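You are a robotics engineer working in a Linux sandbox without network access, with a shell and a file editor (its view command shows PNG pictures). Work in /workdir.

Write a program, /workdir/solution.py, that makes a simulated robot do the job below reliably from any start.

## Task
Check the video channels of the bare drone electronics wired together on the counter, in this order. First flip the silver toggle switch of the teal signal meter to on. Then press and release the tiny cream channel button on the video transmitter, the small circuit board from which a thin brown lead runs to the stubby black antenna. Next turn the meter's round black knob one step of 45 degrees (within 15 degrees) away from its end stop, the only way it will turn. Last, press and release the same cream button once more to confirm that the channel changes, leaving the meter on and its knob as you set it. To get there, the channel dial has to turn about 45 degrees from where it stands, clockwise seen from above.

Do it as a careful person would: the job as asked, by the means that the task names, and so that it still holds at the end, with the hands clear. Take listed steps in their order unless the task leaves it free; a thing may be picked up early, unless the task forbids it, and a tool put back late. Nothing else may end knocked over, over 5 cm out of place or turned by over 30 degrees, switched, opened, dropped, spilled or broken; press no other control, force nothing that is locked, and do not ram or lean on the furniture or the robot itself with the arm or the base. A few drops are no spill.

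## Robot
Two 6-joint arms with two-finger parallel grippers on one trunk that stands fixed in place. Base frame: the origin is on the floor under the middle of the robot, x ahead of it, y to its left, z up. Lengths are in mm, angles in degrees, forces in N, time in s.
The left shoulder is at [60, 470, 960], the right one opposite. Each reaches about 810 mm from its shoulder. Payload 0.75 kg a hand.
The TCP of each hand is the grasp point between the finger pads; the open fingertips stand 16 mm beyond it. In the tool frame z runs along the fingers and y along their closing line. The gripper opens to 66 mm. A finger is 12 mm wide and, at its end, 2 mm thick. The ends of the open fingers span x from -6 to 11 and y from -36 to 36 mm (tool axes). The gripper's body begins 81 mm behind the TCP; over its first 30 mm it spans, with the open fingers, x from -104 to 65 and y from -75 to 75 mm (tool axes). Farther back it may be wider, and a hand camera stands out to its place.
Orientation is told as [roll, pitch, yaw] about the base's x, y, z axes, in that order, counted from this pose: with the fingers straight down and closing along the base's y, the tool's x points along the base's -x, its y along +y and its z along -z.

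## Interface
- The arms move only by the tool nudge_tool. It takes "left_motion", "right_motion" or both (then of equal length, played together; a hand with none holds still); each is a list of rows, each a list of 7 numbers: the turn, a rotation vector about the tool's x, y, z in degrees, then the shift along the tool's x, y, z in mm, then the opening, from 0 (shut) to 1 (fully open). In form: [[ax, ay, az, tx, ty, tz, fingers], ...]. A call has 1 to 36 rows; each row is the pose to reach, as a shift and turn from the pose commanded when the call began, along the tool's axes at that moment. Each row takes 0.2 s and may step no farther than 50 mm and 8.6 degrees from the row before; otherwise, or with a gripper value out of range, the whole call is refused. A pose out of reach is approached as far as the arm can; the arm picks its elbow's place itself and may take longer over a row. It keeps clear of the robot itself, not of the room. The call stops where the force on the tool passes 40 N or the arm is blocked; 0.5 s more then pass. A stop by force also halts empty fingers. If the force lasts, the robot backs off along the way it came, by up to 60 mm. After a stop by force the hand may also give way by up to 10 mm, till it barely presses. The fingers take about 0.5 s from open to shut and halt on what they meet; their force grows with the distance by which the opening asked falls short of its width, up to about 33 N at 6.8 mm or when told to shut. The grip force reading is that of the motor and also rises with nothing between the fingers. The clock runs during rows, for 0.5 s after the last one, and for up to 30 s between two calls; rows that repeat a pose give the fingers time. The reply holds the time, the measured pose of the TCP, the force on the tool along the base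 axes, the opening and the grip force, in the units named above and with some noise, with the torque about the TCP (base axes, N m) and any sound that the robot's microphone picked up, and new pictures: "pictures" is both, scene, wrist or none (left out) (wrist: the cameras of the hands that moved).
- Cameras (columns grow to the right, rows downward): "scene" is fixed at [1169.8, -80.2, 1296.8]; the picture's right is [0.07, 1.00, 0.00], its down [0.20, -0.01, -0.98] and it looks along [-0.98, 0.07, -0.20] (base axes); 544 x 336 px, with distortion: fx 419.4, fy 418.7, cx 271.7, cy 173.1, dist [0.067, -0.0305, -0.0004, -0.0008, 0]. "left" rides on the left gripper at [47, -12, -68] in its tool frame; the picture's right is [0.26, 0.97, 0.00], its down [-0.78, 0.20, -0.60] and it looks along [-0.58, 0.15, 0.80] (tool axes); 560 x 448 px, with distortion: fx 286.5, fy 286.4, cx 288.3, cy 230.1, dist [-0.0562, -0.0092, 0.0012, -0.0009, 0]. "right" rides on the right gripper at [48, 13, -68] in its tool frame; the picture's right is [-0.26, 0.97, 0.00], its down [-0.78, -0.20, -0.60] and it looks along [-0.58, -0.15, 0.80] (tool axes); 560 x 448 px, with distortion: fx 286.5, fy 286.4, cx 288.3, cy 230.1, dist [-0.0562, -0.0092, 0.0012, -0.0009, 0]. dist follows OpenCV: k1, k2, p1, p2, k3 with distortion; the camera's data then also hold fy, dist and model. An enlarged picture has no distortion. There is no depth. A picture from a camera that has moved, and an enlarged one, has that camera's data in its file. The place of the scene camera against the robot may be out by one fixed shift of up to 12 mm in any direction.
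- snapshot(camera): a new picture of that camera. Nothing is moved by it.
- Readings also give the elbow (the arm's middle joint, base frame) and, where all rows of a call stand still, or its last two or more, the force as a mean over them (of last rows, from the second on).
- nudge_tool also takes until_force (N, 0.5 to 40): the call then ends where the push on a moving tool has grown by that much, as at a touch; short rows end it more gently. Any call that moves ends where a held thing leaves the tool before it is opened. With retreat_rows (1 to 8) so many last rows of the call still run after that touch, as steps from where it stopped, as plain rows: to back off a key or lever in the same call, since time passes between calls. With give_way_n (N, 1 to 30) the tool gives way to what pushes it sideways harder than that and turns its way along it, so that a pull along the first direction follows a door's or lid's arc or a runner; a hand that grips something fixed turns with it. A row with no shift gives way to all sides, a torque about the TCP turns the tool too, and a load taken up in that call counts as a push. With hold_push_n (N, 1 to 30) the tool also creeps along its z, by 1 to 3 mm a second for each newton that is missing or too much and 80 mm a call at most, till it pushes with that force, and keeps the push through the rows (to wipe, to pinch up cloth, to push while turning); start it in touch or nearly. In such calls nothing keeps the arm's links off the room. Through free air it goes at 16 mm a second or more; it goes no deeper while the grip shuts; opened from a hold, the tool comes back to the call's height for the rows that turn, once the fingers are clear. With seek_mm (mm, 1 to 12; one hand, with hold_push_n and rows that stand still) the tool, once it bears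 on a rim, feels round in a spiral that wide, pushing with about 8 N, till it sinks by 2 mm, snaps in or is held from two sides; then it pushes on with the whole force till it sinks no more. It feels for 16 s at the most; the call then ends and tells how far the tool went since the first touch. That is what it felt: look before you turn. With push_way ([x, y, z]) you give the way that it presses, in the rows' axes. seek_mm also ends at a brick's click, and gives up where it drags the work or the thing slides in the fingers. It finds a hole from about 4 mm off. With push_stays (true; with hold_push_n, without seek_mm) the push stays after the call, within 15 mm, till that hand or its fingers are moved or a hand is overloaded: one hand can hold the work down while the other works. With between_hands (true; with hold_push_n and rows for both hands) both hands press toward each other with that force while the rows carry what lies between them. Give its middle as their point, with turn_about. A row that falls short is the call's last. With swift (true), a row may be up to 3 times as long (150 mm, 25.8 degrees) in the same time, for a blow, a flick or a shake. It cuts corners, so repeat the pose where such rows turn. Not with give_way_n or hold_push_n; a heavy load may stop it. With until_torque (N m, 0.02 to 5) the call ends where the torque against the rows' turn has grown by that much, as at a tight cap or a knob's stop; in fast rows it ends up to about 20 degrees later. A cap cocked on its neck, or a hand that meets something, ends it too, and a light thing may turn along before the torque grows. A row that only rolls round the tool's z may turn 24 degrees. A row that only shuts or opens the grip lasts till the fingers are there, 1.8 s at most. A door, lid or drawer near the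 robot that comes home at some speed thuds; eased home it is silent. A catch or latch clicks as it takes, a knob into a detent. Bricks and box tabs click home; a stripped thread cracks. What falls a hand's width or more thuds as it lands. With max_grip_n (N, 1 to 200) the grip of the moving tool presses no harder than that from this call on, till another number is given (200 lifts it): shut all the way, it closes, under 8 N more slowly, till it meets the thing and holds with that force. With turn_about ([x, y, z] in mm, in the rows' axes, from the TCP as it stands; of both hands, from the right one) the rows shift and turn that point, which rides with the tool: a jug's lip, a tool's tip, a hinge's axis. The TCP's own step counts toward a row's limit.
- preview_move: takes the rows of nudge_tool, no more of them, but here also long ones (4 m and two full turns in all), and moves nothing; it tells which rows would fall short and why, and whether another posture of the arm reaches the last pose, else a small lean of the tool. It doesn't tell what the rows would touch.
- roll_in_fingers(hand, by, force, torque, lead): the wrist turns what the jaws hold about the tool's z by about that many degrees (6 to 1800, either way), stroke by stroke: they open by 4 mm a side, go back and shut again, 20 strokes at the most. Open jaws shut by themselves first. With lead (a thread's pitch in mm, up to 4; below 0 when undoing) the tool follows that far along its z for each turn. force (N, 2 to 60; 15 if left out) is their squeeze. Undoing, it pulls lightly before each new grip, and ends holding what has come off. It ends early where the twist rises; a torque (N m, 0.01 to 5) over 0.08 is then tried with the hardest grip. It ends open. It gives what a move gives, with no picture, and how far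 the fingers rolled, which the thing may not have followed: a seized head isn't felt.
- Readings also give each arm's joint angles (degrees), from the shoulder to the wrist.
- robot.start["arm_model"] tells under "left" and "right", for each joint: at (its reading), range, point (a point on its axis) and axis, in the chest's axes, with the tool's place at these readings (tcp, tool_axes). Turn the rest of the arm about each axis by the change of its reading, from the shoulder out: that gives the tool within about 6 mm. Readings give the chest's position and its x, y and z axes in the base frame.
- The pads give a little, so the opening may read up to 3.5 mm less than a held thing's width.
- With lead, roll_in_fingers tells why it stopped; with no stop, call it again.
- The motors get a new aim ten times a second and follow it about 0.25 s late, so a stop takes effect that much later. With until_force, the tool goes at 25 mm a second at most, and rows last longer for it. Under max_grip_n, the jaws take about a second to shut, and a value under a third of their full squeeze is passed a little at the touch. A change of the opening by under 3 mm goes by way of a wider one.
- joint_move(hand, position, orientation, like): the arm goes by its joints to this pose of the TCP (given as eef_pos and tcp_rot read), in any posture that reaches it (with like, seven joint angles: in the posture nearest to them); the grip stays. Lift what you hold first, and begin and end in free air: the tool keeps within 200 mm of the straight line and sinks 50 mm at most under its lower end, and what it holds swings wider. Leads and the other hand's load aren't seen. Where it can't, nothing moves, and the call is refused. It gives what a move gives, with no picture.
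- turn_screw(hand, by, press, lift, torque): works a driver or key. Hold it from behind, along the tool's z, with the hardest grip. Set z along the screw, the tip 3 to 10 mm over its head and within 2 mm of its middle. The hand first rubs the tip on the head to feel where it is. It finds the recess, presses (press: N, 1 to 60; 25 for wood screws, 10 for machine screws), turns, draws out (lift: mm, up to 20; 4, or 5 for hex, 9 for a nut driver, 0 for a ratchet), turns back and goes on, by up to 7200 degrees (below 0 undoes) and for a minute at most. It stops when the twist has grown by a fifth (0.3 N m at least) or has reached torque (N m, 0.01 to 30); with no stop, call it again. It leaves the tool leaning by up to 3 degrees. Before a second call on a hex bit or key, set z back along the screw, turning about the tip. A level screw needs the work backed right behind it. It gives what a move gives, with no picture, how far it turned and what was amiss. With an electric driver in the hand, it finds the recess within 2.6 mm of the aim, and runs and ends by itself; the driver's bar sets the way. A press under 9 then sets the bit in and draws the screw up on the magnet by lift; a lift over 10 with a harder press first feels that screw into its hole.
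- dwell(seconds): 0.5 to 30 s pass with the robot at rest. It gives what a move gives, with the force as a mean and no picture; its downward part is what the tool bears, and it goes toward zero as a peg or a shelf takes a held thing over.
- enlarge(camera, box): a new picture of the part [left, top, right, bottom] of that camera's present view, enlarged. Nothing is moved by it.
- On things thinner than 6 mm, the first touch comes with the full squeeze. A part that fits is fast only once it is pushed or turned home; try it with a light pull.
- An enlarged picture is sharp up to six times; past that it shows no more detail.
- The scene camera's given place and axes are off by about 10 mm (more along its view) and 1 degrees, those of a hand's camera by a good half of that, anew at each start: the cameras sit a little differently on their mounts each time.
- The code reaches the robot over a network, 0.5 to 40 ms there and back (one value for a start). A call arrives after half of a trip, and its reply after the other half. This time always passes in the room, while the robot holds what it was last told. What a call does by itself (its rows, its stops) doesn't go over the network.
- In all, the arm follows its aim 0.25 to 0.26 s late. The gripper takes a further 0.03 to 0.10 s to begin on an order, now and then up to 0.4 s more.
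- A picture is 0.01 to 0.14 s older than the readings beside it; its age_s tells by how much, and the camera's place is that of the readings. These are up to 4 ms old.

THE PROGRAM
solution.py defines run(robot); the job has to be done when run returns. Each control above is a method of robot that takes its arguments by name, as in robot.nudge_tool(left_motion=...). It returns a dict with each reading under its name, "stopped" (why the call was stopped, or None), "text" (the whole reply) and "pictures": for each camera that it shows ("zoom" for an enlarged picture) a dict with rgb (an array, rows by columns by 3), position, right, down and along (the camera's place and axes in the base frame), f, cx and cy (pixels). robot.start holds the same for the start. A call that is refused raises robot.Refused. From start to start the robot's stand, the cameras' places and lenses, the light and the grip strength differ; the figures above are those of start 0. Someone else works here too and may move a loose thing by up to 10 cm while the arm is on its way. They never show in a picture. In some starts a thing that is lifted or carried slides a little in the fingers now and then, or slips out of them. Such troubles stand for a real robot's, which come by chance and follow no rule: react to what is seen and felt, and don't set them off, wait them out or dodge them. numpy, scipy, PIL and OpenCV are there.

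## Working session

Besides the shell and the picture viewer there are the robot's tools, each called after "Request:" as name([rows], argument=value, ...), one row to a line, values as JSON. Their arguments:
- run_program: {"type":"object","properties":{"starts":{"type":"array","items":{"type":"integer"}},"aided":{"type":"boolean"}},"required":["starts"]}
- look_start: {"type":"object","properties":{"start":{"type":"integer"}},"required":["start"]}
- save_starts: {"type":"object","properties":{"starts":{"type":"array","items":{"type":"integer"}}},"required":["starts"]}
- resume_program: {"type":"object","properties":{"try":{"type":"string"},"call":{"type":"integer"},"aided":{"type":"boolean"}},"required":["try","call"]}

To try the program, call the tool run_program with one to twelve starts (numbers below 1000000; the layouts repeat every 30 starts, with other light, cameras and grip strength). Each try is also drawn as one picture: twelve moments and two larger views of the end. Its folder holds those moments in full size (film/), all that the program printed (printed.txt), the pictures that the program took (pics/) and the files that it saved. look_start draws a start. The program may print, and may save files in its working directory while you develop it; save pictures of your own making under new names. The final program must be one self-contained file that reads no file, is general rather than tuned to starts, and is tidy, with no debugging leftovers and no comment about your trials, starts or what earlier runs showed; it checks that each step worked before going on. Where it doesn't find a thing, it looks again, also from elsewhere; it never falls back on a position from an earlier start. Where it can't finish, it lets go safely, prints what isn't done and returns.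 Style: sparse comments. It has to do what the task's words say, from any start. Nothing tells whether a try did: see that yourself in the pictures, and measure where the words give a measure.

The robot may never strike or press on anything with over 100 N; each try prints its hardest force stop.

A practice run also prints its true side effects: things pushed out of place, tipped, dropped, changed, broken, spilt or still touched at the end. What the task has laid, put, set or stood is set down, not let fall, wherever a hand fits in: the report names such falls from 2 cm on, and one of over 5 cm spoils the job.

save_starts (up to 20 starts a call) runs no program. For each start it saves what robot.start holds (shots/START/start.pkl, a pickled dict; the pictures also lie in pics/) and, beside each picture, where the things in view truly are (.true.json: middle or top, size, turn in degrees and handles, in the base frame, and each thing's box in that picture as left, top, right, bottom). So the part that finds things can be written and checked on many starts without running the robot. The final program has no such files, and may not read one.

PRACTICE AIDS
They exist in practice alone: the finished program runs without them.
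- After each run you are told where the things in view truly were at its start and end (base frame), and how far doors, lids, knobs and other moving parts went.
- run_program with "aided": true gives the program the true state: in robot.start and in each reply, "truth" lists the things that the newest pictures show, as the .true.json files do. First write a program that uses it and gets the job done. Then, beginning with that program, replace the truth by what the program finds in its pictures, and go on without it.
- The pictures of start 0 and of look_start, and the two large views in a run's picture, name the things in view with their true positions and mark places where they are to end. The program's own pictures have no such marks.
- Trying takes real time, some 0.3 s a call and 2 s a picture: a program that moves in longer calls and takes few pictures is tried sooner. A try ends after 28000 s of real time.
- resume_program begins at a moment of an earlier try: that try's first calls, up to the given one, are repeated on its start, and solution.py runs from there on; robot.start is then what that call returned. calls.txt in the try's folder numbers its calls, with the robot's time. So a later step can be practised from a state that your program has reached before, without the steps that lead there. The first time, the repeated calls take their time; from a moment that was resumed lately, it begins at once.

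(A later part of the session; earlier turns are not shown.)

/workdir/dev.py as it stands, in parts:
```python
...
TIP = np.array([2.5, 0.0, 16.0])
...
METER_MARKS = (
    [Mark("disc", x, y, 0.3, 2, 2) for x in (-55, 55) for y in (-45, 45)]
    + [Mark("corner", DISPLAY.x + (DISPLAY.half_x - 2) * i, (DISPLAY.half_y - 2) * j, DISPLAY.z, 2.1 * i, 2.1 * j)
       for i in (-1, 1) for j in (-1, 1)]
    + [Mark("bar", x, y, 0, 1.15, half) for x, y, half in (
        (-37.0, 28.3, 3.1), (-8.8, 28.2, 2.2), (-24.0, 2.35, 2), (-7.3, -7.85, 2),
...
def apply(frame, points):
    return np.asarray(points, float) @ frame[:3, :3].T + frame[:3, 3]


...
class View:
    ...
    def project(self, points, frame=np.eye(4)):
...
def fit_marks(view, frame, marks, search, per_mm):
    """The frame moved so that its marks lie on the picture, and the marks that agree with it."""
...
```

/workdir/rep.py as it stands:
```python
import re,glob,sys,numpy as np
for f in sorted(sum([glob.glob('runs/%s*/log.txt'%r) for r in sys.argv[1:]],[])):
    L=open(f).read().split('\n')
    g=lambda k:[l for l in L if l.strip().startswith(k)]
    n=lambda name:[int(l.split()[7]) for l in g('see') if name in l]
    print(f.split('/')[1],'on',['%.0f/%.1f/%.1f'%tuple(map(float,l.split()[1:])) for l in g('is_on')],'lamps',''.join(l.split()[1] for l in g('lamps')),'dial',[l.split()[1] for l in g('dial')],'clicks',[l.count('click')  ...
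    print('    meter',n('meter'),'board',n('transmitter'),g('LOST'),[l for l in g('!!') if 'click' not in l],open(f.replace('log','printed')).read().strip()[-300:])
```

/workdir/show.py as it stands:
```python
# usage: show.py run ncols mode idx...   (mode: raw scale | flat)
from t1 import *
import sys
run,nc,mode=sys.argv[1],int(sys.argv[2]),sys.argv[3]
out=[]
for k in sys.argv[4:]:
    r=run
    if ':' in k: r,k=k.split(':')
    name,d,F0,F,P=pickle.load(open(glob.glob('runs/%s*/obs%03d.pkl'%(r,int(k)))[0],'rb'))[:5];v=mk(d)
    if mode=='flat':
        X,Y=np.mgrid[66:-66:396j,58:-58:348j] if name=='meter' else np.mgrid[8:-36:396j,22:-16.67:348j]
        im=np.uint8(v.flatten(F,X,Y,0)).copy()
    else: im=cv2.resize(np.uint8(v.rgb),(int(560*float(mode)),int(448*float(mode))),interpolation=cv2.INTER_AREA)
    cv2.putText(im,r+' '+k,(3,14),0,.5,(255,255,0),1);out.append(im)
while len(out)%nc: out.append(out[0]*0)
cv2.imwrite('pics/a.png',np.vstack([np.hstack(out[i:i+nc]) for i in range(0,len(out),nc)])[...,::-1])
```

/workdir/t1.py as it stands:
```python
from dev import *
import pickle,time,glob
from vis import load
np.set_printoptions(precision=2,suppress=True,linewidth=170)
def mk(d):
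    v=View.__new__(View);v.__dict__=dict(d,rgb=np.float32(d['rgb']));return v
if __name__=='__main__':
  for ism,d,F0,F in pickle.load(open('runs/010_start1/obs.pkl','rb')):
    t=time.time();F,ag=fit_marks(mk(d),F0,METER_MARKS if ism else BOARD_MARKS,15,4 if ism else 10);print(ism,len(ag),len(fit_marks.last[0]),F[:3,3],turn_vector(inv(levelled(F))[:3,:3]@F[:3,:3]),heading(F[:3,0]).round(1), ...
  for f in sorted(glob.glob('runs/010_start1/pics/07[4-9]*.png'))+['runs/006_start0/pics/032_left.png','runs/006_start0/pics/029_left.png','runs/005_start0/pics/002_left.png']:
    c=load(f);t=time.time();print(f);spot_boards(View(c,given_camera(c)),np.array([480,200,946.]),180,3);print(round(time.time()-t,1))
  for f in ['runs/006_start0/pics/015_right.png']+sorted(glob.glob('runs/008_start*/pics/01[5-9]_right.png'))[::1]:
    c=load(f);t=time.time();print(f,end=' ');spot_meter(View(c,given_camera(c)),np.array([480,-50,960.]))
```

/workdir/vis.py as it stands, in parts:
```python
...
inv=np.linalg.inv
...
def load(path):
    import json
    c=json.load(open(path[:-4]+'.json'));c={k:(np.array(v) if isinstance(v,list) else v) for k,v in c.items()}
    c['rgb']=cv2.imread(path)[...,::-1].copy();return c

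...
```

Request:
run_program(starts=[30,31,32,38,41,45])

```text
start 30: the program ran to its end; ended at 297 s after 116 calls; force stops 0; side effects: none; picture: runs/024_start30/film.png
truly, at the start (base frame, mm): meter power switch middle [443.0, -42.0, 987.0], turned to -18.0 degrees (shut -18.0, open 18.0); channel dial middle [446.0, -88.0, 985.0], turned to -0.0 degrees (shut 0.0, open 180.0); battery pack middle [461.0, 455.0, 949.0], turned -87.0 degrees; black battery lead middle [462.0, 406.0, 949.0]; balance lead middle [464.0, 407.0, 946.0]; red battery lead middle [468.0, 406.0, 949.0]; balance plug middle [459.0, 385.0, 942.0], turned -134.0 degrees; third drone motor bell middle [400.0, 308.0, 950.0], turned to -0.0 degrees (shut 0.0, open 360.0); battery plug middle [468.0, 377.0, 943.0], turned 78.0 degrees; drone power socket middle [469.0, 371.0, 943.0], turned 78.0 degrees; black power lead middle [465.0, 336.0, 942.0]; red power lead middle [477.0, 337.0, 942.0]; fourth drone motor bell middle [411.0, 258.0, 947.0], turned to 0.2 degrees (shut 0.0, open 360.0); flight stack case lid middle [546.0, 375.0, 974.0], turned to -0.0 degrees (shut 0.0, open 170.0); speed controller board middle [474.0, 307.0, 946.0], turned -86.0 degrees; flight stack case middle [554.0, 382.0, 973.0], turned -51.0 degrees
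truly, at the end (base frame, mm): meter power switch middle [451.0, -41.0, 987.0], turned to 18.0 degrees (shut -18.0, open 18.0); channel dial middle [444.0, -87.0, 985.0], turned to 42.9 degrees (shut 0.0, open 180.0); battery pack middle [461.0, 455.0, 949.0], turned -87.0 degrees; third drone motor bell middle [400.0, 308.0, 950.0], turned to -0.0 degrees (shut 0.0, open 360.0); fourth drone motor bell middle [411.0, 258.0, 947.0], turned to 0.2 degrees (shut 0.0, open 360.0); flight stack case lid middle [546.0, 375.0, 974.0], turned to -0.0 degrees (shut 0.0, open 170.0); speed controller board middle [474.0, 307.0, 946.0], turned -86.0 degrees; flight stack case middle [554.0, 382.0, 973.0], turned -51.0 degrees; drone camera middle [513.0, 279.0, 946.0], turned -80.0 degrees; first drone motor bell middle [544.0, 316.0, 947.0], turned to -0.0 degrees (shut 0.0, open 360.0); flight controller board middle [491.0, 230.0, 944.0], turned -84.0 degrees; second drone motor bell middle [543.0, 268.0, 947.0], turned to 0.0 degrees (shut 0.0, open 360.0); radio receiver middle [485.0, 174.0, 942.0], turned -88.0 degrees; hex driver middle [643.0, -433.0, 947.0], turned -88.0 degrees; receiver aerial middle [487.0, 137.0, 946.0], turned -75.0 degrees; hex driver middle [677.0, -441.0, 947.0], turned -93.0 degrees
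truly, parts that move: meter power switch turns from -18 (shut) to 18 (open) degrees: -18 at the start, -18 to 18 on the way, 18 at the end; channel dial turns from 0 (shut) to 180 (open) degrees: -0 at the start, -0 to 42.9 on the way, 42.9 at the end; third drone motor bell turns from 0 (shut) to 360 (open) degrees: -0 at the start, -0 to -0 on the way, -0 at the end; fourth drone motor bell turns from 0 (shut) to 360 (open) degrees: 0.2 at the start, 0.2 to 0.2 on the way, 0.2 at the end; flight stack case lid turns from 0 (shut) to 170 (open) degrees: -0 at the start, -0 to -0 on the way, -0 at the end; throttle stick turns from -26 (shut) to 26 (open) degrees: -26 at the start, -26 to -26 on the way, -26 at the end; throttle stick gimbal turns from -26 (shut) to 26 (open) degrees: -0 at the start, -0 to -0 on the way, -0 at the end; first drone motor bell turns from 0 (shut) to 360 (open) degrees: -0 at the start, -0 to -0 on the way, -0 at the end

start 31: the program ran to its end; ended at 326 s after 128 calls; force stops 0; side effects: none; picture: runs/024_start31/film.png
truly, at the start (base frame, mm): meter power switch middle [443.0, 8.0, 987.0], turned to -18.0 degrees (shut -18.0, open 18.0); channel dial middle [446.0, -38.0, 985.0], turned to -0.0 degrees (shut 0.0, open 180.0); third drone motor bell middle [400.0, 358.0, 950.0], turned to -0.0 degrees (shut 0.0, open 360.0); black battery lead middle [462.0, 456.0, 949.0]; battery pack middle [461.0, 505.0, 949.0], turned -87.0 degrees; red battery lead middle [468.0, 456.0, 949.0]; balance plug middle [459.0, 435.0, 942.0], turned -134.0 degrees; motor leads middle [432.0, 354.0, 946.0]; battery plug middle [468.0, 427.0, 943.0], turned 78.0 degrees; drone power socket middle [469.0,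 421.0, 943.0], turned 78.0 degrees; black power lead middle [465.0, 386.0, 942.0]; fourth drone motor middle [413.0, 317.0, 947.0], turned 9.0 degrees; fourth drone motor bell middle [411.0, 308.0, 947.0], turned to 0.2 degrees (shut 0.0, open 360.0); motor leads middle [436.0, 331.0, 945.0]; red power lead middle [477.0, 387.0, 942.0]; speed controller board middle [474.0, 357.0, 946.0], turned -86.0 degrees
truly, at the end (base frame, mm): meter power switch middle [452.0, 10.0, 987.0], turned to 18.0 degrees (shut -18.0, open 18.0); channel dial middle [445.0, -35.0, 985.0], turned to 42.7 degrees (shut 0.0, open 180.0); third drone motor bell middle [400.0, 358.0, 950.0], turned to -0.0 degrees (shut 0.0, open 360.0); third drone motor middle [406.0, 361.0, 947.0], turned 35.0 degrees; balance plug middle [459.0, 435.0, 942.0], turned -134.0 degrees; motor leads middle [432.0, 354.0, 946.0]; battery plug middle [468.0, 427.0, 943.0], turned 78.0 degrees; drone power socket middle [469.0, 421.0, 943.0], turned 78.0 degrees; fourth drone motor middle [413.0, 317.0, 947.0], turned 9.0 degrees; black power lead middle [465.0, 386.0, 942.0]; fourth drone motor bell middle [411.0, 308.0, 947.0], turned to 0.2 degrees (shut 0.0, open 360.0); motor leads middle [436.0, 331.0, 945.0]; red power lead middle [477.0, 387.0, 942.0]; speed controller board middle [474.0, 357.0, 946.0], turned -86.0 degrees; flight stack case lid middle [546.0, 425.0, 974.0], turned to -0.0 degrees (shut 0.0, open 170.0); flight stack case middle [554.0, 432.0, 973.0], turned -51.0 degrees
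truly, parts that move: meter power switch turns from -18 (shut) to 18 (open) degrees: -18 at the start, -18 to 18 on the way, 18 at the end; channel dial turns from 0 (shut) to 180 (open) degrees: -0 at the start, -0 to 42.7 on the way, 42.7 at the end; third drone motor bell turns from 0 (shut) to 360 (open) degrees: -0 at the start, -0 to -0 on the way, -0 at the end; fourth drone motor bell turns from 0 (shut) to 360 (open) degrees: 0.2 at the start, 0.2 to 0.2 on the way, 0.2 at the end; flight stack case lid turns from 0 (shut) to 170 (open) degrees: -0 at the start, -0 to -0 on the way, -0 at the end; second drone motor bell turns from 0 (shut) to 360 (open) degrees: 0 at the start, 0 to 0 on the way, 0 at the end; throttle stick turns from -26 (shut) to 26 (open) degrees: -26 at the start, -26 to -26 on the way, -26 at the end; throttle stick gimbal turns from -26 (shut) to 26 (open) degrees: -0 at the start, -0 to -0 on the way, -0 at the end

start 32: the program ran to its end; ended at 288 s after 113 calls; force stops 0; side effects: none; picture: runs/024_start32/film.png
truly, at the start (base frame, mm): meter power switch middle [393.0, 8.0, 987.0], turned to -18.0 degrees (shut -18.0, open 18.0); channel dial middle [396.0, -38.0, 985.0], turned to -0.0 degrees (shut 0.0, open 180.0); black battery lead middle [412.0, 456.0, 949.0]; battery pack middle [411.0, 505.0, 949.0], turned -87.0 degrees; red battery lead middle [418.0, 456.0, 949.0]; balance lead middle [414.0, 457.0, 946.0]; third drone motor bell middle [350.0, 358.0, 950.0], turned to -0.0 degrees (shut 0.0, open 360.0); balance plug middle [409.0, 435.0, 942.0], turned -134.0 degrees; third drone motor middle [356.0, 361.0, 947.0], turned 35.0 degrees; battery plug middle [418.0, 427.0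, 943.0], turned 78.0 degrees; drone power socket middle [419.0, 421.0, 943.0], turned 78.0 degrees; motor leads middle [382.0, 354.0, 946.0]; red power lead middle [427.0, 387.0, 942.0]; motor leads middle [386.0, 331.0, 945.0]; fourth drone motor middle [363.0, 317.0, 947.0], turned 9.0 degrees; flight stack case lid middle [496.0, 425.0, 974.0], turned to -0.0 degrees (shut 0.0, open 170.0)
truly, at the end (base frame, mm): meter power switch middle [402.0, 9.0, 987.0], turned to 18.0 degrees (shut -18.0, open 18.0); channel dial middle [395.0, -37.0, 985.0], turned to 43.7 degrees (shut 0.0, open 180.0); black battery lead middle [412.0, 456.0, 949.0]; battery pack middle [411.0, 505.0, 949.0], turned -87.0 degrees; red battery lead middle [418.0, 456.0, 949.0]; balance lead middle [414.0, 457.0, 946.0]; third drone motor bell middle [350.0, 358.0, 950.0], turned to -0.0 degrees (shut 0.0, open 360.0); balance plug middle [409.0, 435.0, 942.0], turned -134.0 degrees; third drone motor middle [356.0, 361.0, 947.0], turned 35.0 degrees; battery plug middle [418.0, 427.0, 943.0], turned 78.0 degrees; drone power socket middle [419.0, 421.0, 943.0], turned 78.0 degrees; motor leads middle [382.0, 354.0, 946.0]; black power lead middle [415.0, 386.0, 942.0]; red power lead middle [427.0, 387.0, 942.0]; motor leads middle [386.0, 331.0, 945.0]; fourth drone motor middle [363.0, 317.0, 947.0], turned 9.0 degrees
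truly, parts that move: meter power switch turns from -18 (shut) to 18 (open) degrees: -18 at the start, -18 to 18 on the way, 18 at the end; channel dial turns from 0 (shut) to 180 (open) degrees: -0 at the start, -0 to 43.7 on the way, 43.7 at the end; third drone motor bell turns from 0 (shut) to 360 (open) degrees: -0 at the start, -0 to -0 on the way, -0 at the end; flight stack case lid turns from 0 (shut) to 170 (open) degrees: -0 at the start, -0 to -0 on the way, -0 at the end; first drone motor bell turns from 0 (shut) to 360 (open) degrees: -0 at the start, -0 to -0 on the way, -0 at the end; second drone motor bell turns from 0 (shut) to 360 (open) degrees: 0 at the start, 0 to 0 on the way, 0 at the end; fourth drone motor bell turns from 0 (shut) to 360 (open) degrees: 0.2 at the start, 0.2 to 0.2 on the way, 0.2 at the end; throttle stick turns from -26 (shut) to 26 (open) degrees: -26 at the start, -26 to -26 on the way, -26 at the end

start 38: the program ran to its end; ended at 288 s after 114 calls; force stops 0; side effects: none; picture: runs/024_start38/film.png
truly, at the start (base frame, mm): meter power switch middle [493.0, 8.0, 987.0], turned to -18.0 degrees (shut -18.0, open 18.0); channel dial middle [496.0, -38.0, 985.0], turned to -0.0 degrees (shut 0.0, open 180.0); third drone motor bell middle [450.0, 358.0, 950.0], turned to -0.0 degrees (shut 0.0, open 360.0); third drone motor middle [456.0, 361.0, 947.0], turned 35.0 degrees; black battery lead middle [512.0, 456.0, 949.0]; battery pack middle [511.0, 505.0, 949.0], turned -87.0 degrees; red battery lead middle [518.0, 456.0, 949.0]; balance plug middle [509.0, 435.0, 942.0], turned -134.0 degrees; motor leads middle [482.0, 354.0, 946.0]; fourth drone motor middle [463.0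, 317.0, 947.0], turned 9.0 degrees; battery plug middle [518.0, 427.0, 943.0], turned 78.0 degrees; drone power socket middle [519.0, 421.0, 943.0], turned 78.0 degrees; fourth drone motor bell middle [461.0, 308.0, 947.0], turned to 0.2 degrees (shut 0.0, open 360.0); motor leads middle [486.0, 331.0, 945.0]; black power lead middle [515.0, 386.0, 942.0]; speed controller board middle [524.0, 357.0, 946.0], turned -86.0 degrees
truly, at the end (base frame, mm): meter power switch middle [501.0, 9.0, 987.0], turned to 18.0 degrees (shut -18.0, open 18.0); channel dial middle [495.0, -37.0, 985.0], turned to 43.1 degrees (shut 0.0, open 180.0); third drone motor bell middle [450.0, 358.0, 950.0], turned to -0.0 degrees (shut 0.0, open 360.0); third drone motor middle [456.0, 361.0, 947.0], turned 35.0 degrees; black battery lead middle [512.0, 456.0, 949.0]; battery pack middle [511.0, 505.0, 949.0], turned -87.0 degrees; balance lead middle [514.0, 457.0, 946.0]; red battery lead middle [518.0, 456.0, 949.0]; balance plug middle [509.0, 435.0, 942.0], turned -134.0 degrees; motor leads middle [482.0, 354.0, 946.0]; fourth drone motor middle [463.0, 317.0, 947.0], turned 9.0 degrees; battery plug middle [518.0, 427.0, 943.0], turned 78.0 degrees; fourth drone motor bell middle [461.0, 308.0, 947.0], turned to 0.2 degrees (shut 0.0, open 360.0); drone power socket middle [519.0, 421.0, 943.0], turned 78.0 degrees; motor leads middle [486.0, 331.0, 945.0]; black power lead middle [515.0, 386.0, 942.0]
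truly, parts that move: meter power switch turns from -18 (shut) to 18 (open) degrees: -18 at the start, -18 to 18 on the way, 18 at the end; channel dial turns from 0 (shut) to 180 (open) degrees: -0 at the start, -0 to 43.1 on the way, 43.1 at the end; third drone motor bell turns from 0 (shut) to 360 (open) degrees: -0 at the start, -0 to -0 on the way, -0 at the end; fourth drone motor bell turns from 0 (shut) to 360 (open) degrees: 0.2 at the start, 0.2 to 0.2 on the way, 0.2 at the end; flight stack case lid turns from 0 (shut) to 170 (open) degrees: -0 at the start, -0 to -0 on the way, -0 at the end; channel button slides from 0 (shut) to 0 (open) mm: -0 at the start, -0 to 0.5 on the way, -0 at the end; second drone motor bell turns from 0 (shut) to 360 (open) degrees: 0 at the start, 0 to 0 on the way, 0 at the end

start 41: the program ran to its end; ended at 299 s after 116 calls; force stops 0; side effects: none; picture: runs/024_start41/film.png
truly, at the start (base frame, mm): meter power switch middle [493.0, 8.0, 987.0], turned to -18.0 degrees (shut -18.0, open 18.0); channel dial middle [496.0, -38.0, 985.0], turned to -0.0 degrees (shut 0.0, open 180.0); third drone motor bell middle [450.0, 358.0, 950.0], turned to -0.0 degrees (shut 0.0, open 360.0); third drone motor middle [456.0, 361.0, 947.0], turned 35.0 degrees; black battery lead middle [512.0, 456.0, 949.0]; battery pack middle [511.0, 505.0, 949.0], turned -87.0 degrees; red battery lead middle [518.0, 456.0, 949.0]; balance plug middle [509.0, 435.0, 942.0], turned -134.0 degrees; motor leads middle [482.0, 354.0, 946.0]; fourth drone motor middle [463.0, 317.0, 947.0], turned 9.0 degrees; battery plug middle [518.0, 427.0, 943.0], turned 78.0 degrees; drone power socket middle [519.0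, 421.0, 943.0], turned 78.0 degrees; fourth drone motor bell middle [461.0, 308.0, 947.0], turned to 0.2 degrees (shut 0.0, open 360.0); motor leads middle [486.0, 331.0, 945.0]; black power lead middle [515.0, 386.0, 942.0]; speed controller board middle [524.0, 357.0, 946.0], turned -86.0 degrees
truly, at the end (base frame, mm): meter power switch middle [501.0, 8.0, 987.0], turned to 18.0 degrees (shut -18.0, open 18.0); channel dial middle [494.0, -37.0, 985.0], turned to 43.0 degrees (shut 0.0, open 180.0); third drone motor bell middle [450.0, 358.0, 950.0], turned to -0.0 degrees (shut 0.0, open 360.0); third drone motor middle [456.0, 361.0, 947.0], turned 35.0 degrees; black battery lead middle [512.0, 456.0, 949.0]; battery pack middle [511.0, 505.0, 949.0], turned -87.0 degrees; balance lead middle [514.0, 457.0, 946.0]; balance plug middle [509.0, 435.0, 942.0], turned -134.0 degrees; red battery lead middle [518.0, 456.0, 949.0]; motor leads middle [482.0, 354.0, 946.0]; fourth drone motor middle [463.0, 317.0, 947.0], turned 9.0 degrees; battery plug middle [518.0, 427.0, 943.0], turned 78.0 degrees; fourth drone motor bell middle [461.0, 308.0, 947.0], turned to 0.2 degrees (shut 0.0, open 360.0); drone power socket middle [519.0, 421.0, 943.0], turned 78.0 degrees; motor leads middle [486.0, 331.0, 945.0]; black power lead middle [515.0, 386.0, 942.0]
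truly, parts that move: meter power switch turns from -18 (shut) to 18 (open) degrees: -18 at the start, -18 to 18 on the way, 18 at the end; channel dial turns from 0 (shut) to 180 (open) degrees: -0 at the start, -0 to 43 on the way, 43 at the end; third drone motor bell turns from 0 (shut) to 360 (open) degrees: -0 at the start, -0 to -0 on the way, -0 at the end; fourth drone motor bell turns from 0 (shut) to 360 (open) degrees: 0.2 at the start, 0.2 to 0.2 on the way, 0.2 at the end; flight stack case lid turns from 0 (shut) to 170 (open) degrees: -0 at the start, -0 to -0 on the way, -0 at the end; channel button slides from 0 (shut) to 0 (open) mm: -0 at the start, -0 to 0.5 on the way, -0 at the end; bind button slides from 0 (shut) to 2 (open) mm: -0 at the start, -0 to -0 on the way, -0 at the end; second drone motor bell turns from 0 (shut) to 360 (open) degrees: 0 at the start, 0 to 0 on the way, 0 at the end

start 45: the program ran to its end; ended at 264 s after 111 calls; force stops 0; side effects: none; picture: runs/024_start45/film.png
truly, at the start (base frame, mm): meter power switch middle [393.0, 8.0, 987.0], turned to -18.0 degrees (shut -18.0, open 18.0); channel dial middle [396.0, -38.0, 985.0], turned to -0.0 degrees (shut 0.0, open 180.0); black battery lead middle [412.0, 456.0, 949.0]; battery pack middle [411.0, 505.0, 949.0], turned -87.0 degrees; red battery lead middle [418.0, 456.0, 949.0]; balance lead middle [414.0, 457.0, 946.0]; third drone motor bell middle [350.0, 358.0, 950.0], turned to -0.0 degrees (shut 0.0, open 360.0); balance plug middle [409.0, 435.0, 942.0], turned -134.0 degrees; third drone motor middle [356.0, 361.0, 947.0], turned 35.0 degrees; battery plug middle [418.0, 427.0, 943.0], turned 78.0 degrees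; drone power socket middle [419.0, 421.0, 943.0], turned 78.0 degrees; motor leads middle [382.0, 354.0, 946.0]; black power lead middle [415.0, 386.0, 942.0]; red power lead middle [427.0, 387.0, 942.0]; motor leads middle [386.0, 331.0, 945.0]; fourth drone motor middle [363.0, 317.0, 947.0], turned 9.0 degrees
truly, at the end (base frame, mm): meter power switch middle [401.0, 9.0, 987.0], turned to 18.0 degrees (shut -18.0, open 18.0); channel dial middle [396.0, -37.0, 985.0], turned to 44.4 degrees (shut 0.0, open 180.0); third drone motor bell middle [350.0, 358.0, 950.0], turned to -0.0 degrees (shut 0.0, open 360.0); third drone motor middle [356.0, 361.0, 947.0], turned 35.0 degrees; motor leads middle [382.0, 354.0, 946.0]; motor leads middle [386.0, 331.0, 945.0]; fourth drone motor middle [363.0, 317.0, 947.0], turned 9.0 degrees; fourth drone motor bell middle [361.0, 308.0, 947.0], turned to 0.2 degrees (shut 0.0, open 360.0); speed controller board middle [424.0, 357.0, 946.0], turned -86.0 degrees; ribbon cable middle [430.0, 310.0, 944.0]; drone camera middle [463.0, 329.0, 946.0], turned -80.0 degrees; flight controller board middle [440.0, 280.0, 944.0], turned -84.0 degrees; receiver wires middle [435.0, 251.0, 944.0]; transmitter control wire middle [447.0, 238.0, 944.0]; transmitter power wire middle [452.0, 240.0, 943.0]; transmitter video wire middle [453.0, 239.0, 945.0]
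truly, parts that move: meter power switch turns from -18 (shut) to 18 (open) degrees: -18 at the start, -18 to 18 on the way, 18 at the end; channel dial turns from 0 (shut) to 180 (open) degrees: -0 at the start, -0 to 44.4 on the way, 44.4 at the end; third drone motor bell turns from 0 (shut) to 360 (open) degrees: -0 at the start, -0 to -0 on the way, -0 at the end; flight stack case lid turns from 0 (shut) to 170 (open) degrees: -0 at the start, -0 to -0 on the way, -0 at the end; first drone motor bell turns from 0 (shut) to 360 (open) degrees: -0 at the start, -0 to -0 on the way, -0 at the end; fourth drone motor bell turns from 0 (shut) to 360 (open) degrees: 0.2 at the start, 0.2 to 0.2 on the way, 0.2 at the end; channel button slides from 0 (shut) to 0 (open) mm: -0 at the start, -0 to 0.5 on the way, -0 at the end; throttle stick turns from -26 (shut) to 26 (open) degrees: -26 at the start, -26 to -26 on the way, -26 at the end
```

```bash
cd /workdir && python3 rep.py 024
```

```text
024_start30 on ['2/1.0/0.3', '157/-0.1/1.0', '162/-0.2/1.0'] lamps 3441 dial ['-1', '-1', '-1', '44', '44'] clicks [1, 1, 1] grip ['23.5'] places 24
    meter [15, 15, 15, 12, 15, 15, 13, 10, 11, 15, 15] board [3, 0, 0, 16, 15, 14, 14, 14, 13, 15, 15, 14, 14, 14, 14, 15] [] [] 
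024_start31 on ['3/1.0/-0.2', '164/0.4/0.1', '156/0.3/1.0', '146/0.3/1.0'] lamps 3441 dial ['0', '0', '0', '44', '44'] clicks [1, 1, 1] grip ['23.2'] places 27
    meter [15, 15, 15, 13, 15, 15, 14, 15, 15, 11, 8, 8, 8, 15, 15] board [0, 0, 0, 15, 15, 14, 14, 14, 14, 15, 15, 14, 14, 14, 14, 15] [] [] 
024_start32 on ['1/1.0/0.2', '161/-0.1/1.0', '167/-0.2/1.0'] lamps 3441 dial ['0', '0', '0', '45', '45'] clicks [1, 1, 1] grip ['23.2'] places 22
    meter [13, 15, 15, 13, 15, 15, 10, 10, 9, 15, 15] board [2, 0, 0, 15, 15, 14, 14, 14, 13, 15, 15, 14, 15, 15, 15, 15, 15] [] [] 
024_start38 on ['2/1.0/0.1', '137/0.0/1.0', '133/-0.0/1.0'] lamps 3441 dial ['0', '0', '0', '44', '44'] clicks [1, 1, 1] grip ['23.5'] places 19
    meter [14, 16, 14, 14, 16, 16, 8, 7, 7, 16, 16] board [0, 0, 0, 13, 15, 14, 14, 13, 13, 15, 15, 14, 14, 14, 13, 15] [] [] 
024_start41 on ['1/1.0/0.1', '156/0.2/1.0', '156/0.1/1.0'] lamps 3441 dial ['0', '0', '0', '44', '44'] clicks [1, 1, 1] grip ['23.3'] places 24
    meter [14, 15, 15, 14, 14, 15, 15, 8, 8, 6, 6, 15, 15] board [0, 0, 0, 13, 15, 14, 14, 13, 13, 15, 15, 14, 13, 13, 13, 15] [] [] 
024_start45 on ['3/1.0/0.2', '150/-0.2/1.0', '162/-0.1/1.0'] lamps 3441 dial ['-1', '-1', '-1', '45', '45'] clicks [1, 1, 1] grip ['23.4'] places 19
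    meter [11, 15, 15, 13, 15, 15, 10, 9, 9, 15, 15] board [0, 0, 0, 15, 15, 14, 15, 15, 15, 15, 15, 14, 15, 15, 15, 15] [] [] 
```

```bash
cd /workdir && grep -n -E "see|is_on|push|!!" runs/024_start31/log.txt | sed -n 1,20p | cut -c1-170; grep "see.*meter" runs/024_start41/log.txt | cut -c1-150; python3 show.py 024_start31 3 0.8 5 8 024_start41:18 024_start41:19 024_start41:20 024_start38:18
```

```text
3:see 1 meter left t 17.5 n 15 [466.39 -21.33 971.27] [-1.35  1.76] 2.1 tip [-21.35  39.34 147.52]
5:see 2 meter right t 42.8 n 15 [465.02 -17.99 973.44] [1.72 1.45] -0.2 tip [-20.12  -8.66 114.09]
6:is_on 3.4319832 0.9739192 -0.17546275
7:see 3 meter right t 45.3 n 15 [465.55 -19.23 973.09] [1.77 1.69] -0.3 tip [-23.63  30.53  99.27]
10:see 4 meter right t 49.2 n 13 [467.19 -20.62 973.51] [1.74 1.76] -0.5 tip [-23.    26.93  49.13]
13:push from [-41.16  28.16  15.4 ]
14:push to [-25.42  28.16  10.16]
15:see 5 meter right t 68.2 n 15 [465.4  -16.4  973.64] [1.54 1.37] -1.4 tip [-21.8  -11.35 124.97]
16:is_on 164.31088 0.38681656 0.13560611
17:see 6 meter right t 70.7 n 15 [465.91 -18.05 972.87] [1.8  1.71] -1.5 tip [-23.91  28.67 102.03]
20:see 7 meter right t 74.8 n 14 [467.73 -19.62 973.49] [1.79 1.73] -1.7 tip [-23.56  28.23  50.11]
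23:push from [-40.72  28.53  17.95]
24:   !! 86.3 ['heard: click']
25:push to [-24.67  27.47  10.62]
26:see 8 meter right t 94.3 n 15 [465.08 -16.56 973.68] [1.59 1.41] -1.4 tip [-21.5   -9.84 125.32]
27:is_on 155.67189 0.26955256 0.9756299
31:see 9 transmitter left t 107.0 n 0 [507.46   7.55 947.45] [-0.29 -3.5 ] 90.1 tip [ 12.95  46.02 159.  ]
32:see 10 transmitter left t 107.0 n 0 [497.94 -28.89 945.68] [0. 0.] 156.0 tip [ 62.53 -27.01 157.59]
33:see 11 transmitter left t 107.0 n 0 [461.52  21.58 945.68] [0. 0.] 72.0 tip [ -3.34   9.13 157.59]
37:see 12 transmitter left t 113.2 n 15 [502.98 175.92 943.85] [-1.5  1.2] -68.8 tip [  3.05 -28.65 171.88]
see 1 meter left t 17.6 n 14 [513.88 -26.93 973.14] [-2.2   1.44] -0.1 tip [-76.29  48.12 157.52]
see 2 meter right t 43.2 n 15 [523.51 -24.51 966.27] [-2.7  -1.15] -1.5 tip [-28.37 -26.86 121.51]
see 3 meter right t 46.0 n 15 [521.97 -22.67 968.28] [-2.51 -1.14] -1.4 tip [-20.36  27.72 100.08]
see 4 meter right t 49.9 n 14 [520.99 -21.42 969.33] [-2.79 -1.1 ] -1.2 tip [-23.01  27.75  43.66]
see 5 meter right t 56.0 n 14 [521.25 -21.54 969.03] [-2.74 -1.14] -1.2 tip [-22.88  27.73  50.41]
see 6 meter right t 75.7 n 15 [523.56 -24.08 965.96] [-2.79 -1.1 ] -2.0 tip [-26.75 -23.48 127.73]
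see 17 meter right t 155.5 n 15 [523.35 -23.18 965.97] [-2.73 -1.1 ] -1.9 tip [-22.37 -26.52 118.75]
see 18 meter right t 164.2 n 8 [523.24 -20.64 965.49] [-2.58 -0.79] -1.8 tip [-23.85 -18.64 101.42]
see 19 meter right t 174.9 n 8 [523.14 -18.37 966.65] [-2.66 -0.97] -1.8 tip [-24.59 -17.22  34.83]
see 20 meter right t 189.9 n 6 [522.32 -17.65 967.02] [-2.79 -0.94] -1.4 tip [-23.91 -17.44   5.49]
see 21 meter right t 195.9 n 6 [522.48 -17.69 967.  ] [-2.73 -0.98] -1.4 tip [-23.82 -18.15   6.8 ]
see 22 meter right t 216.3 n 15 [522.04 -24.47 966.18] [-2.77 -1.08] -3.3 tip [-23.39 -19.42 127.09]
see 29 meter right t 291.7 n 15 [522.17 -24.03 965.96] [-2.67 -1.07] -3.3 tip [-21.88 -25.38 119.64]
```

View /workdir/pics/a.png

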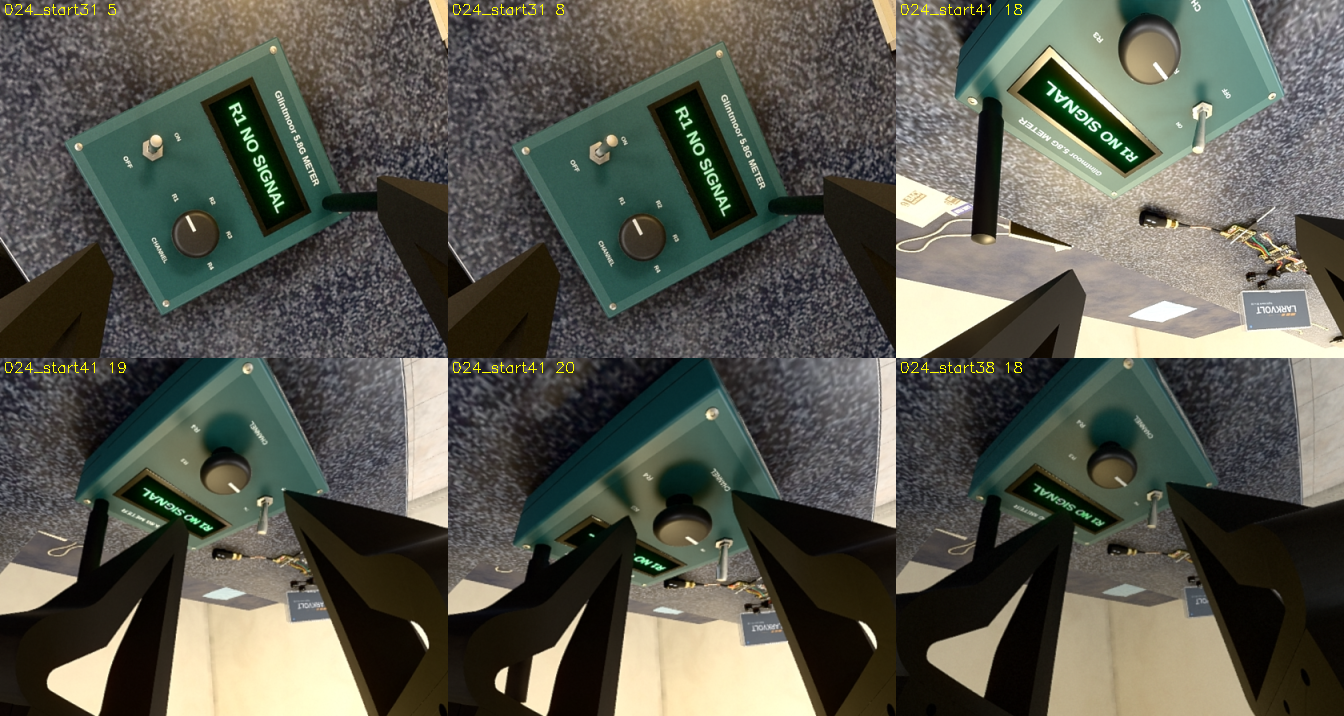

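```bash
cd /workdir && cat t1.py | head -20; cat > t7.py <<'E'
from t1 import *
import dev
rows=[];out=[]
for f in sorted(glob.glob('runs/02[4-9]*/obs*.pkl')+glob.glob('runs/01[78]*/obs*.pkl')):
    name,d,F0,F,P=pickle.load(open(f,'rb'))[:5]
    if name!='meter': continue
    v=mk(d);G,ag=fit_marks(v,F0,METER_MARKS,8 if norm(F0[:3,3]-F[:3,3])<6 else 18,4)
    if len(ag)<=10 and len(ag)>0:
        seen,px,gaps=fit_marks.last
        print(f[5:],len(ag),''.join('#' if m in ag else ('x' if m in seen else '.') for m in METER_MARKS),apply(inv(G)@P,TIP))
        if len(ag)<=7 and len(out)<2:
            im=cv2.resize(np.uint8(v.rgb)[:300,50:480],None,fx=2,fy=2,interpolation=cv2.INTER_CUBIC)
            for k,m in enumerate(METER_MARKS):
                p=(v.project(m[1:4],G)-(50,0)+.5)*2
                cv2.circle(im,tuple(map(int,p)),7,(0,255,0) if m in ag else (255,0,0),1);cv2.putText(im,str(k),tuple(map(int,p+8)),0,.4,(255,255,0))
            out.append(im)
if out: cv2.imwrite('pics/a.png',np.hstack(out)[...,::-1])
E
python3 t7.py
```

```text
from dev import *
import pickle,time,glob
from vis import load
np.set_printoptions(precision=2,suppress=True,linewidth=170)
def mk(d):
    v=View.__new__(View);v.__dict__=dict(d,rgb=np.float32(d['rgb']));return v
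if __name__=='__main__':
  for ism,d,F0,F in pickle.load(open('runs/010_start1/obs.pkl','rb')):
    t=time.time();F,ag=fit_marks(mk(d),F0,METER_MARKS if ism else BOARD_MARKS,15,4 if ism else 10);print(ism,len(ag),len(fit_marks.last[0]),F[:3,3],turn_vector(inv(levelled(F))[:3,:3]@F[:3,:3]),heading(F[:3,0]).round(1),norm(fit_marks.last[2],axis=1).round(1),round(time.time()-t,1))
  for f in sorted(glob.glob('runs/010_start1/pics/07[4-9]*.png'))+['runs/006_start0/pics/032_left.png','runs/006_start0/pics/029_left.png','runs/005_start0/pics/002_left.png']:
    c=load(f);t=time.time();print(f);spot_boards(View(c,given_camera(c)),np.array([480,200,946.]),180,3);print(round(time.time()-t,1))
  for f in ['runs/006_start0/pics/015_right.png']+sorted(glob.glob('runs/008_start*/pics/01[5-9]_right.png'))[::1]:
    c=load(f);t=time.time();print(f,end=' ');spot_meter(View(c,given_camera(c)),np.array([480,-50,960.]))
017_start0/obs016.pkl 9 ..###x.###x.###. [-24.25 -18.16   7.45]
018_start8/obs017.pkl 8 .###.xx###x.#..# [-24.96 -19.02  99.31]
018_start8/obs018.pkl 9 ####xx#..#..###. [-24.2  -18.37  32.11]
018_start8/obs019.pkl 7 x###x#x..#..x##. [-23.98 -17.2    6.51]
024_start30/obs018.pkl 10 ..###.##.##.###. [-24.18 -17.71  32.76]
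024_start31/obs021.pkl 8 #.#...x###..###. [-24.37 -17.89  35.21]
024_start31/obs022.pkl 8 #.##..x.##..###. [-24.26 -17.83   9.96]
024_start31/obs023.pkl 8 #.##..x.##..###. [-23.99 -17.51   8.87]
024_start32/obs017.pkl 10 .#x#x.x.######## [-24.13 -19.45 101.72]
024_start32/obs018.pkl 10 #.##xx####.x###. [-23.66 -18.96  34.94]
024_start32/obs019.pkl 9 #.##x.x###..###. [-24.17 -17.95   5.81]
024_start38/obs017.pkl 8 .###.xx###x.#..# [-23.64 -19.48  99.9 ]
024_start38/obs018.pkl 7 x###xxx..#..###. [-24.28 -17.39  34.13]
024_start38/obs019.pkl 7 #.##x#x..#..x##. [-23.66 -17.49   7.84]
024_start41/obs018.pkl 8 .###.x.###..#..# [-23.85 -18.64 101.42]
024_start41/obs019.pkl 8 ####..x..#..###. [-24.59 -17.22  34.83]
024_start41/obs020.pkl 6 #.##.x...#..x##. [-23.91 -17.44   5.49]
024_start41/obs021.pkl 6 #.##.x...#..x##. [-23.82 -18.15   6.8 ]
024_start45/obs017.pkl 10 .#x#x.x.######## [-25.86 -22.42  99.25]
024_start45/obs018.pkl 9 #.##x.##.#..###. [-21.75 -18.57  34.61]
024_start45/obs019.pkl 9 #.##x.x###..###. [-24.07 -17.6    8.14]
```

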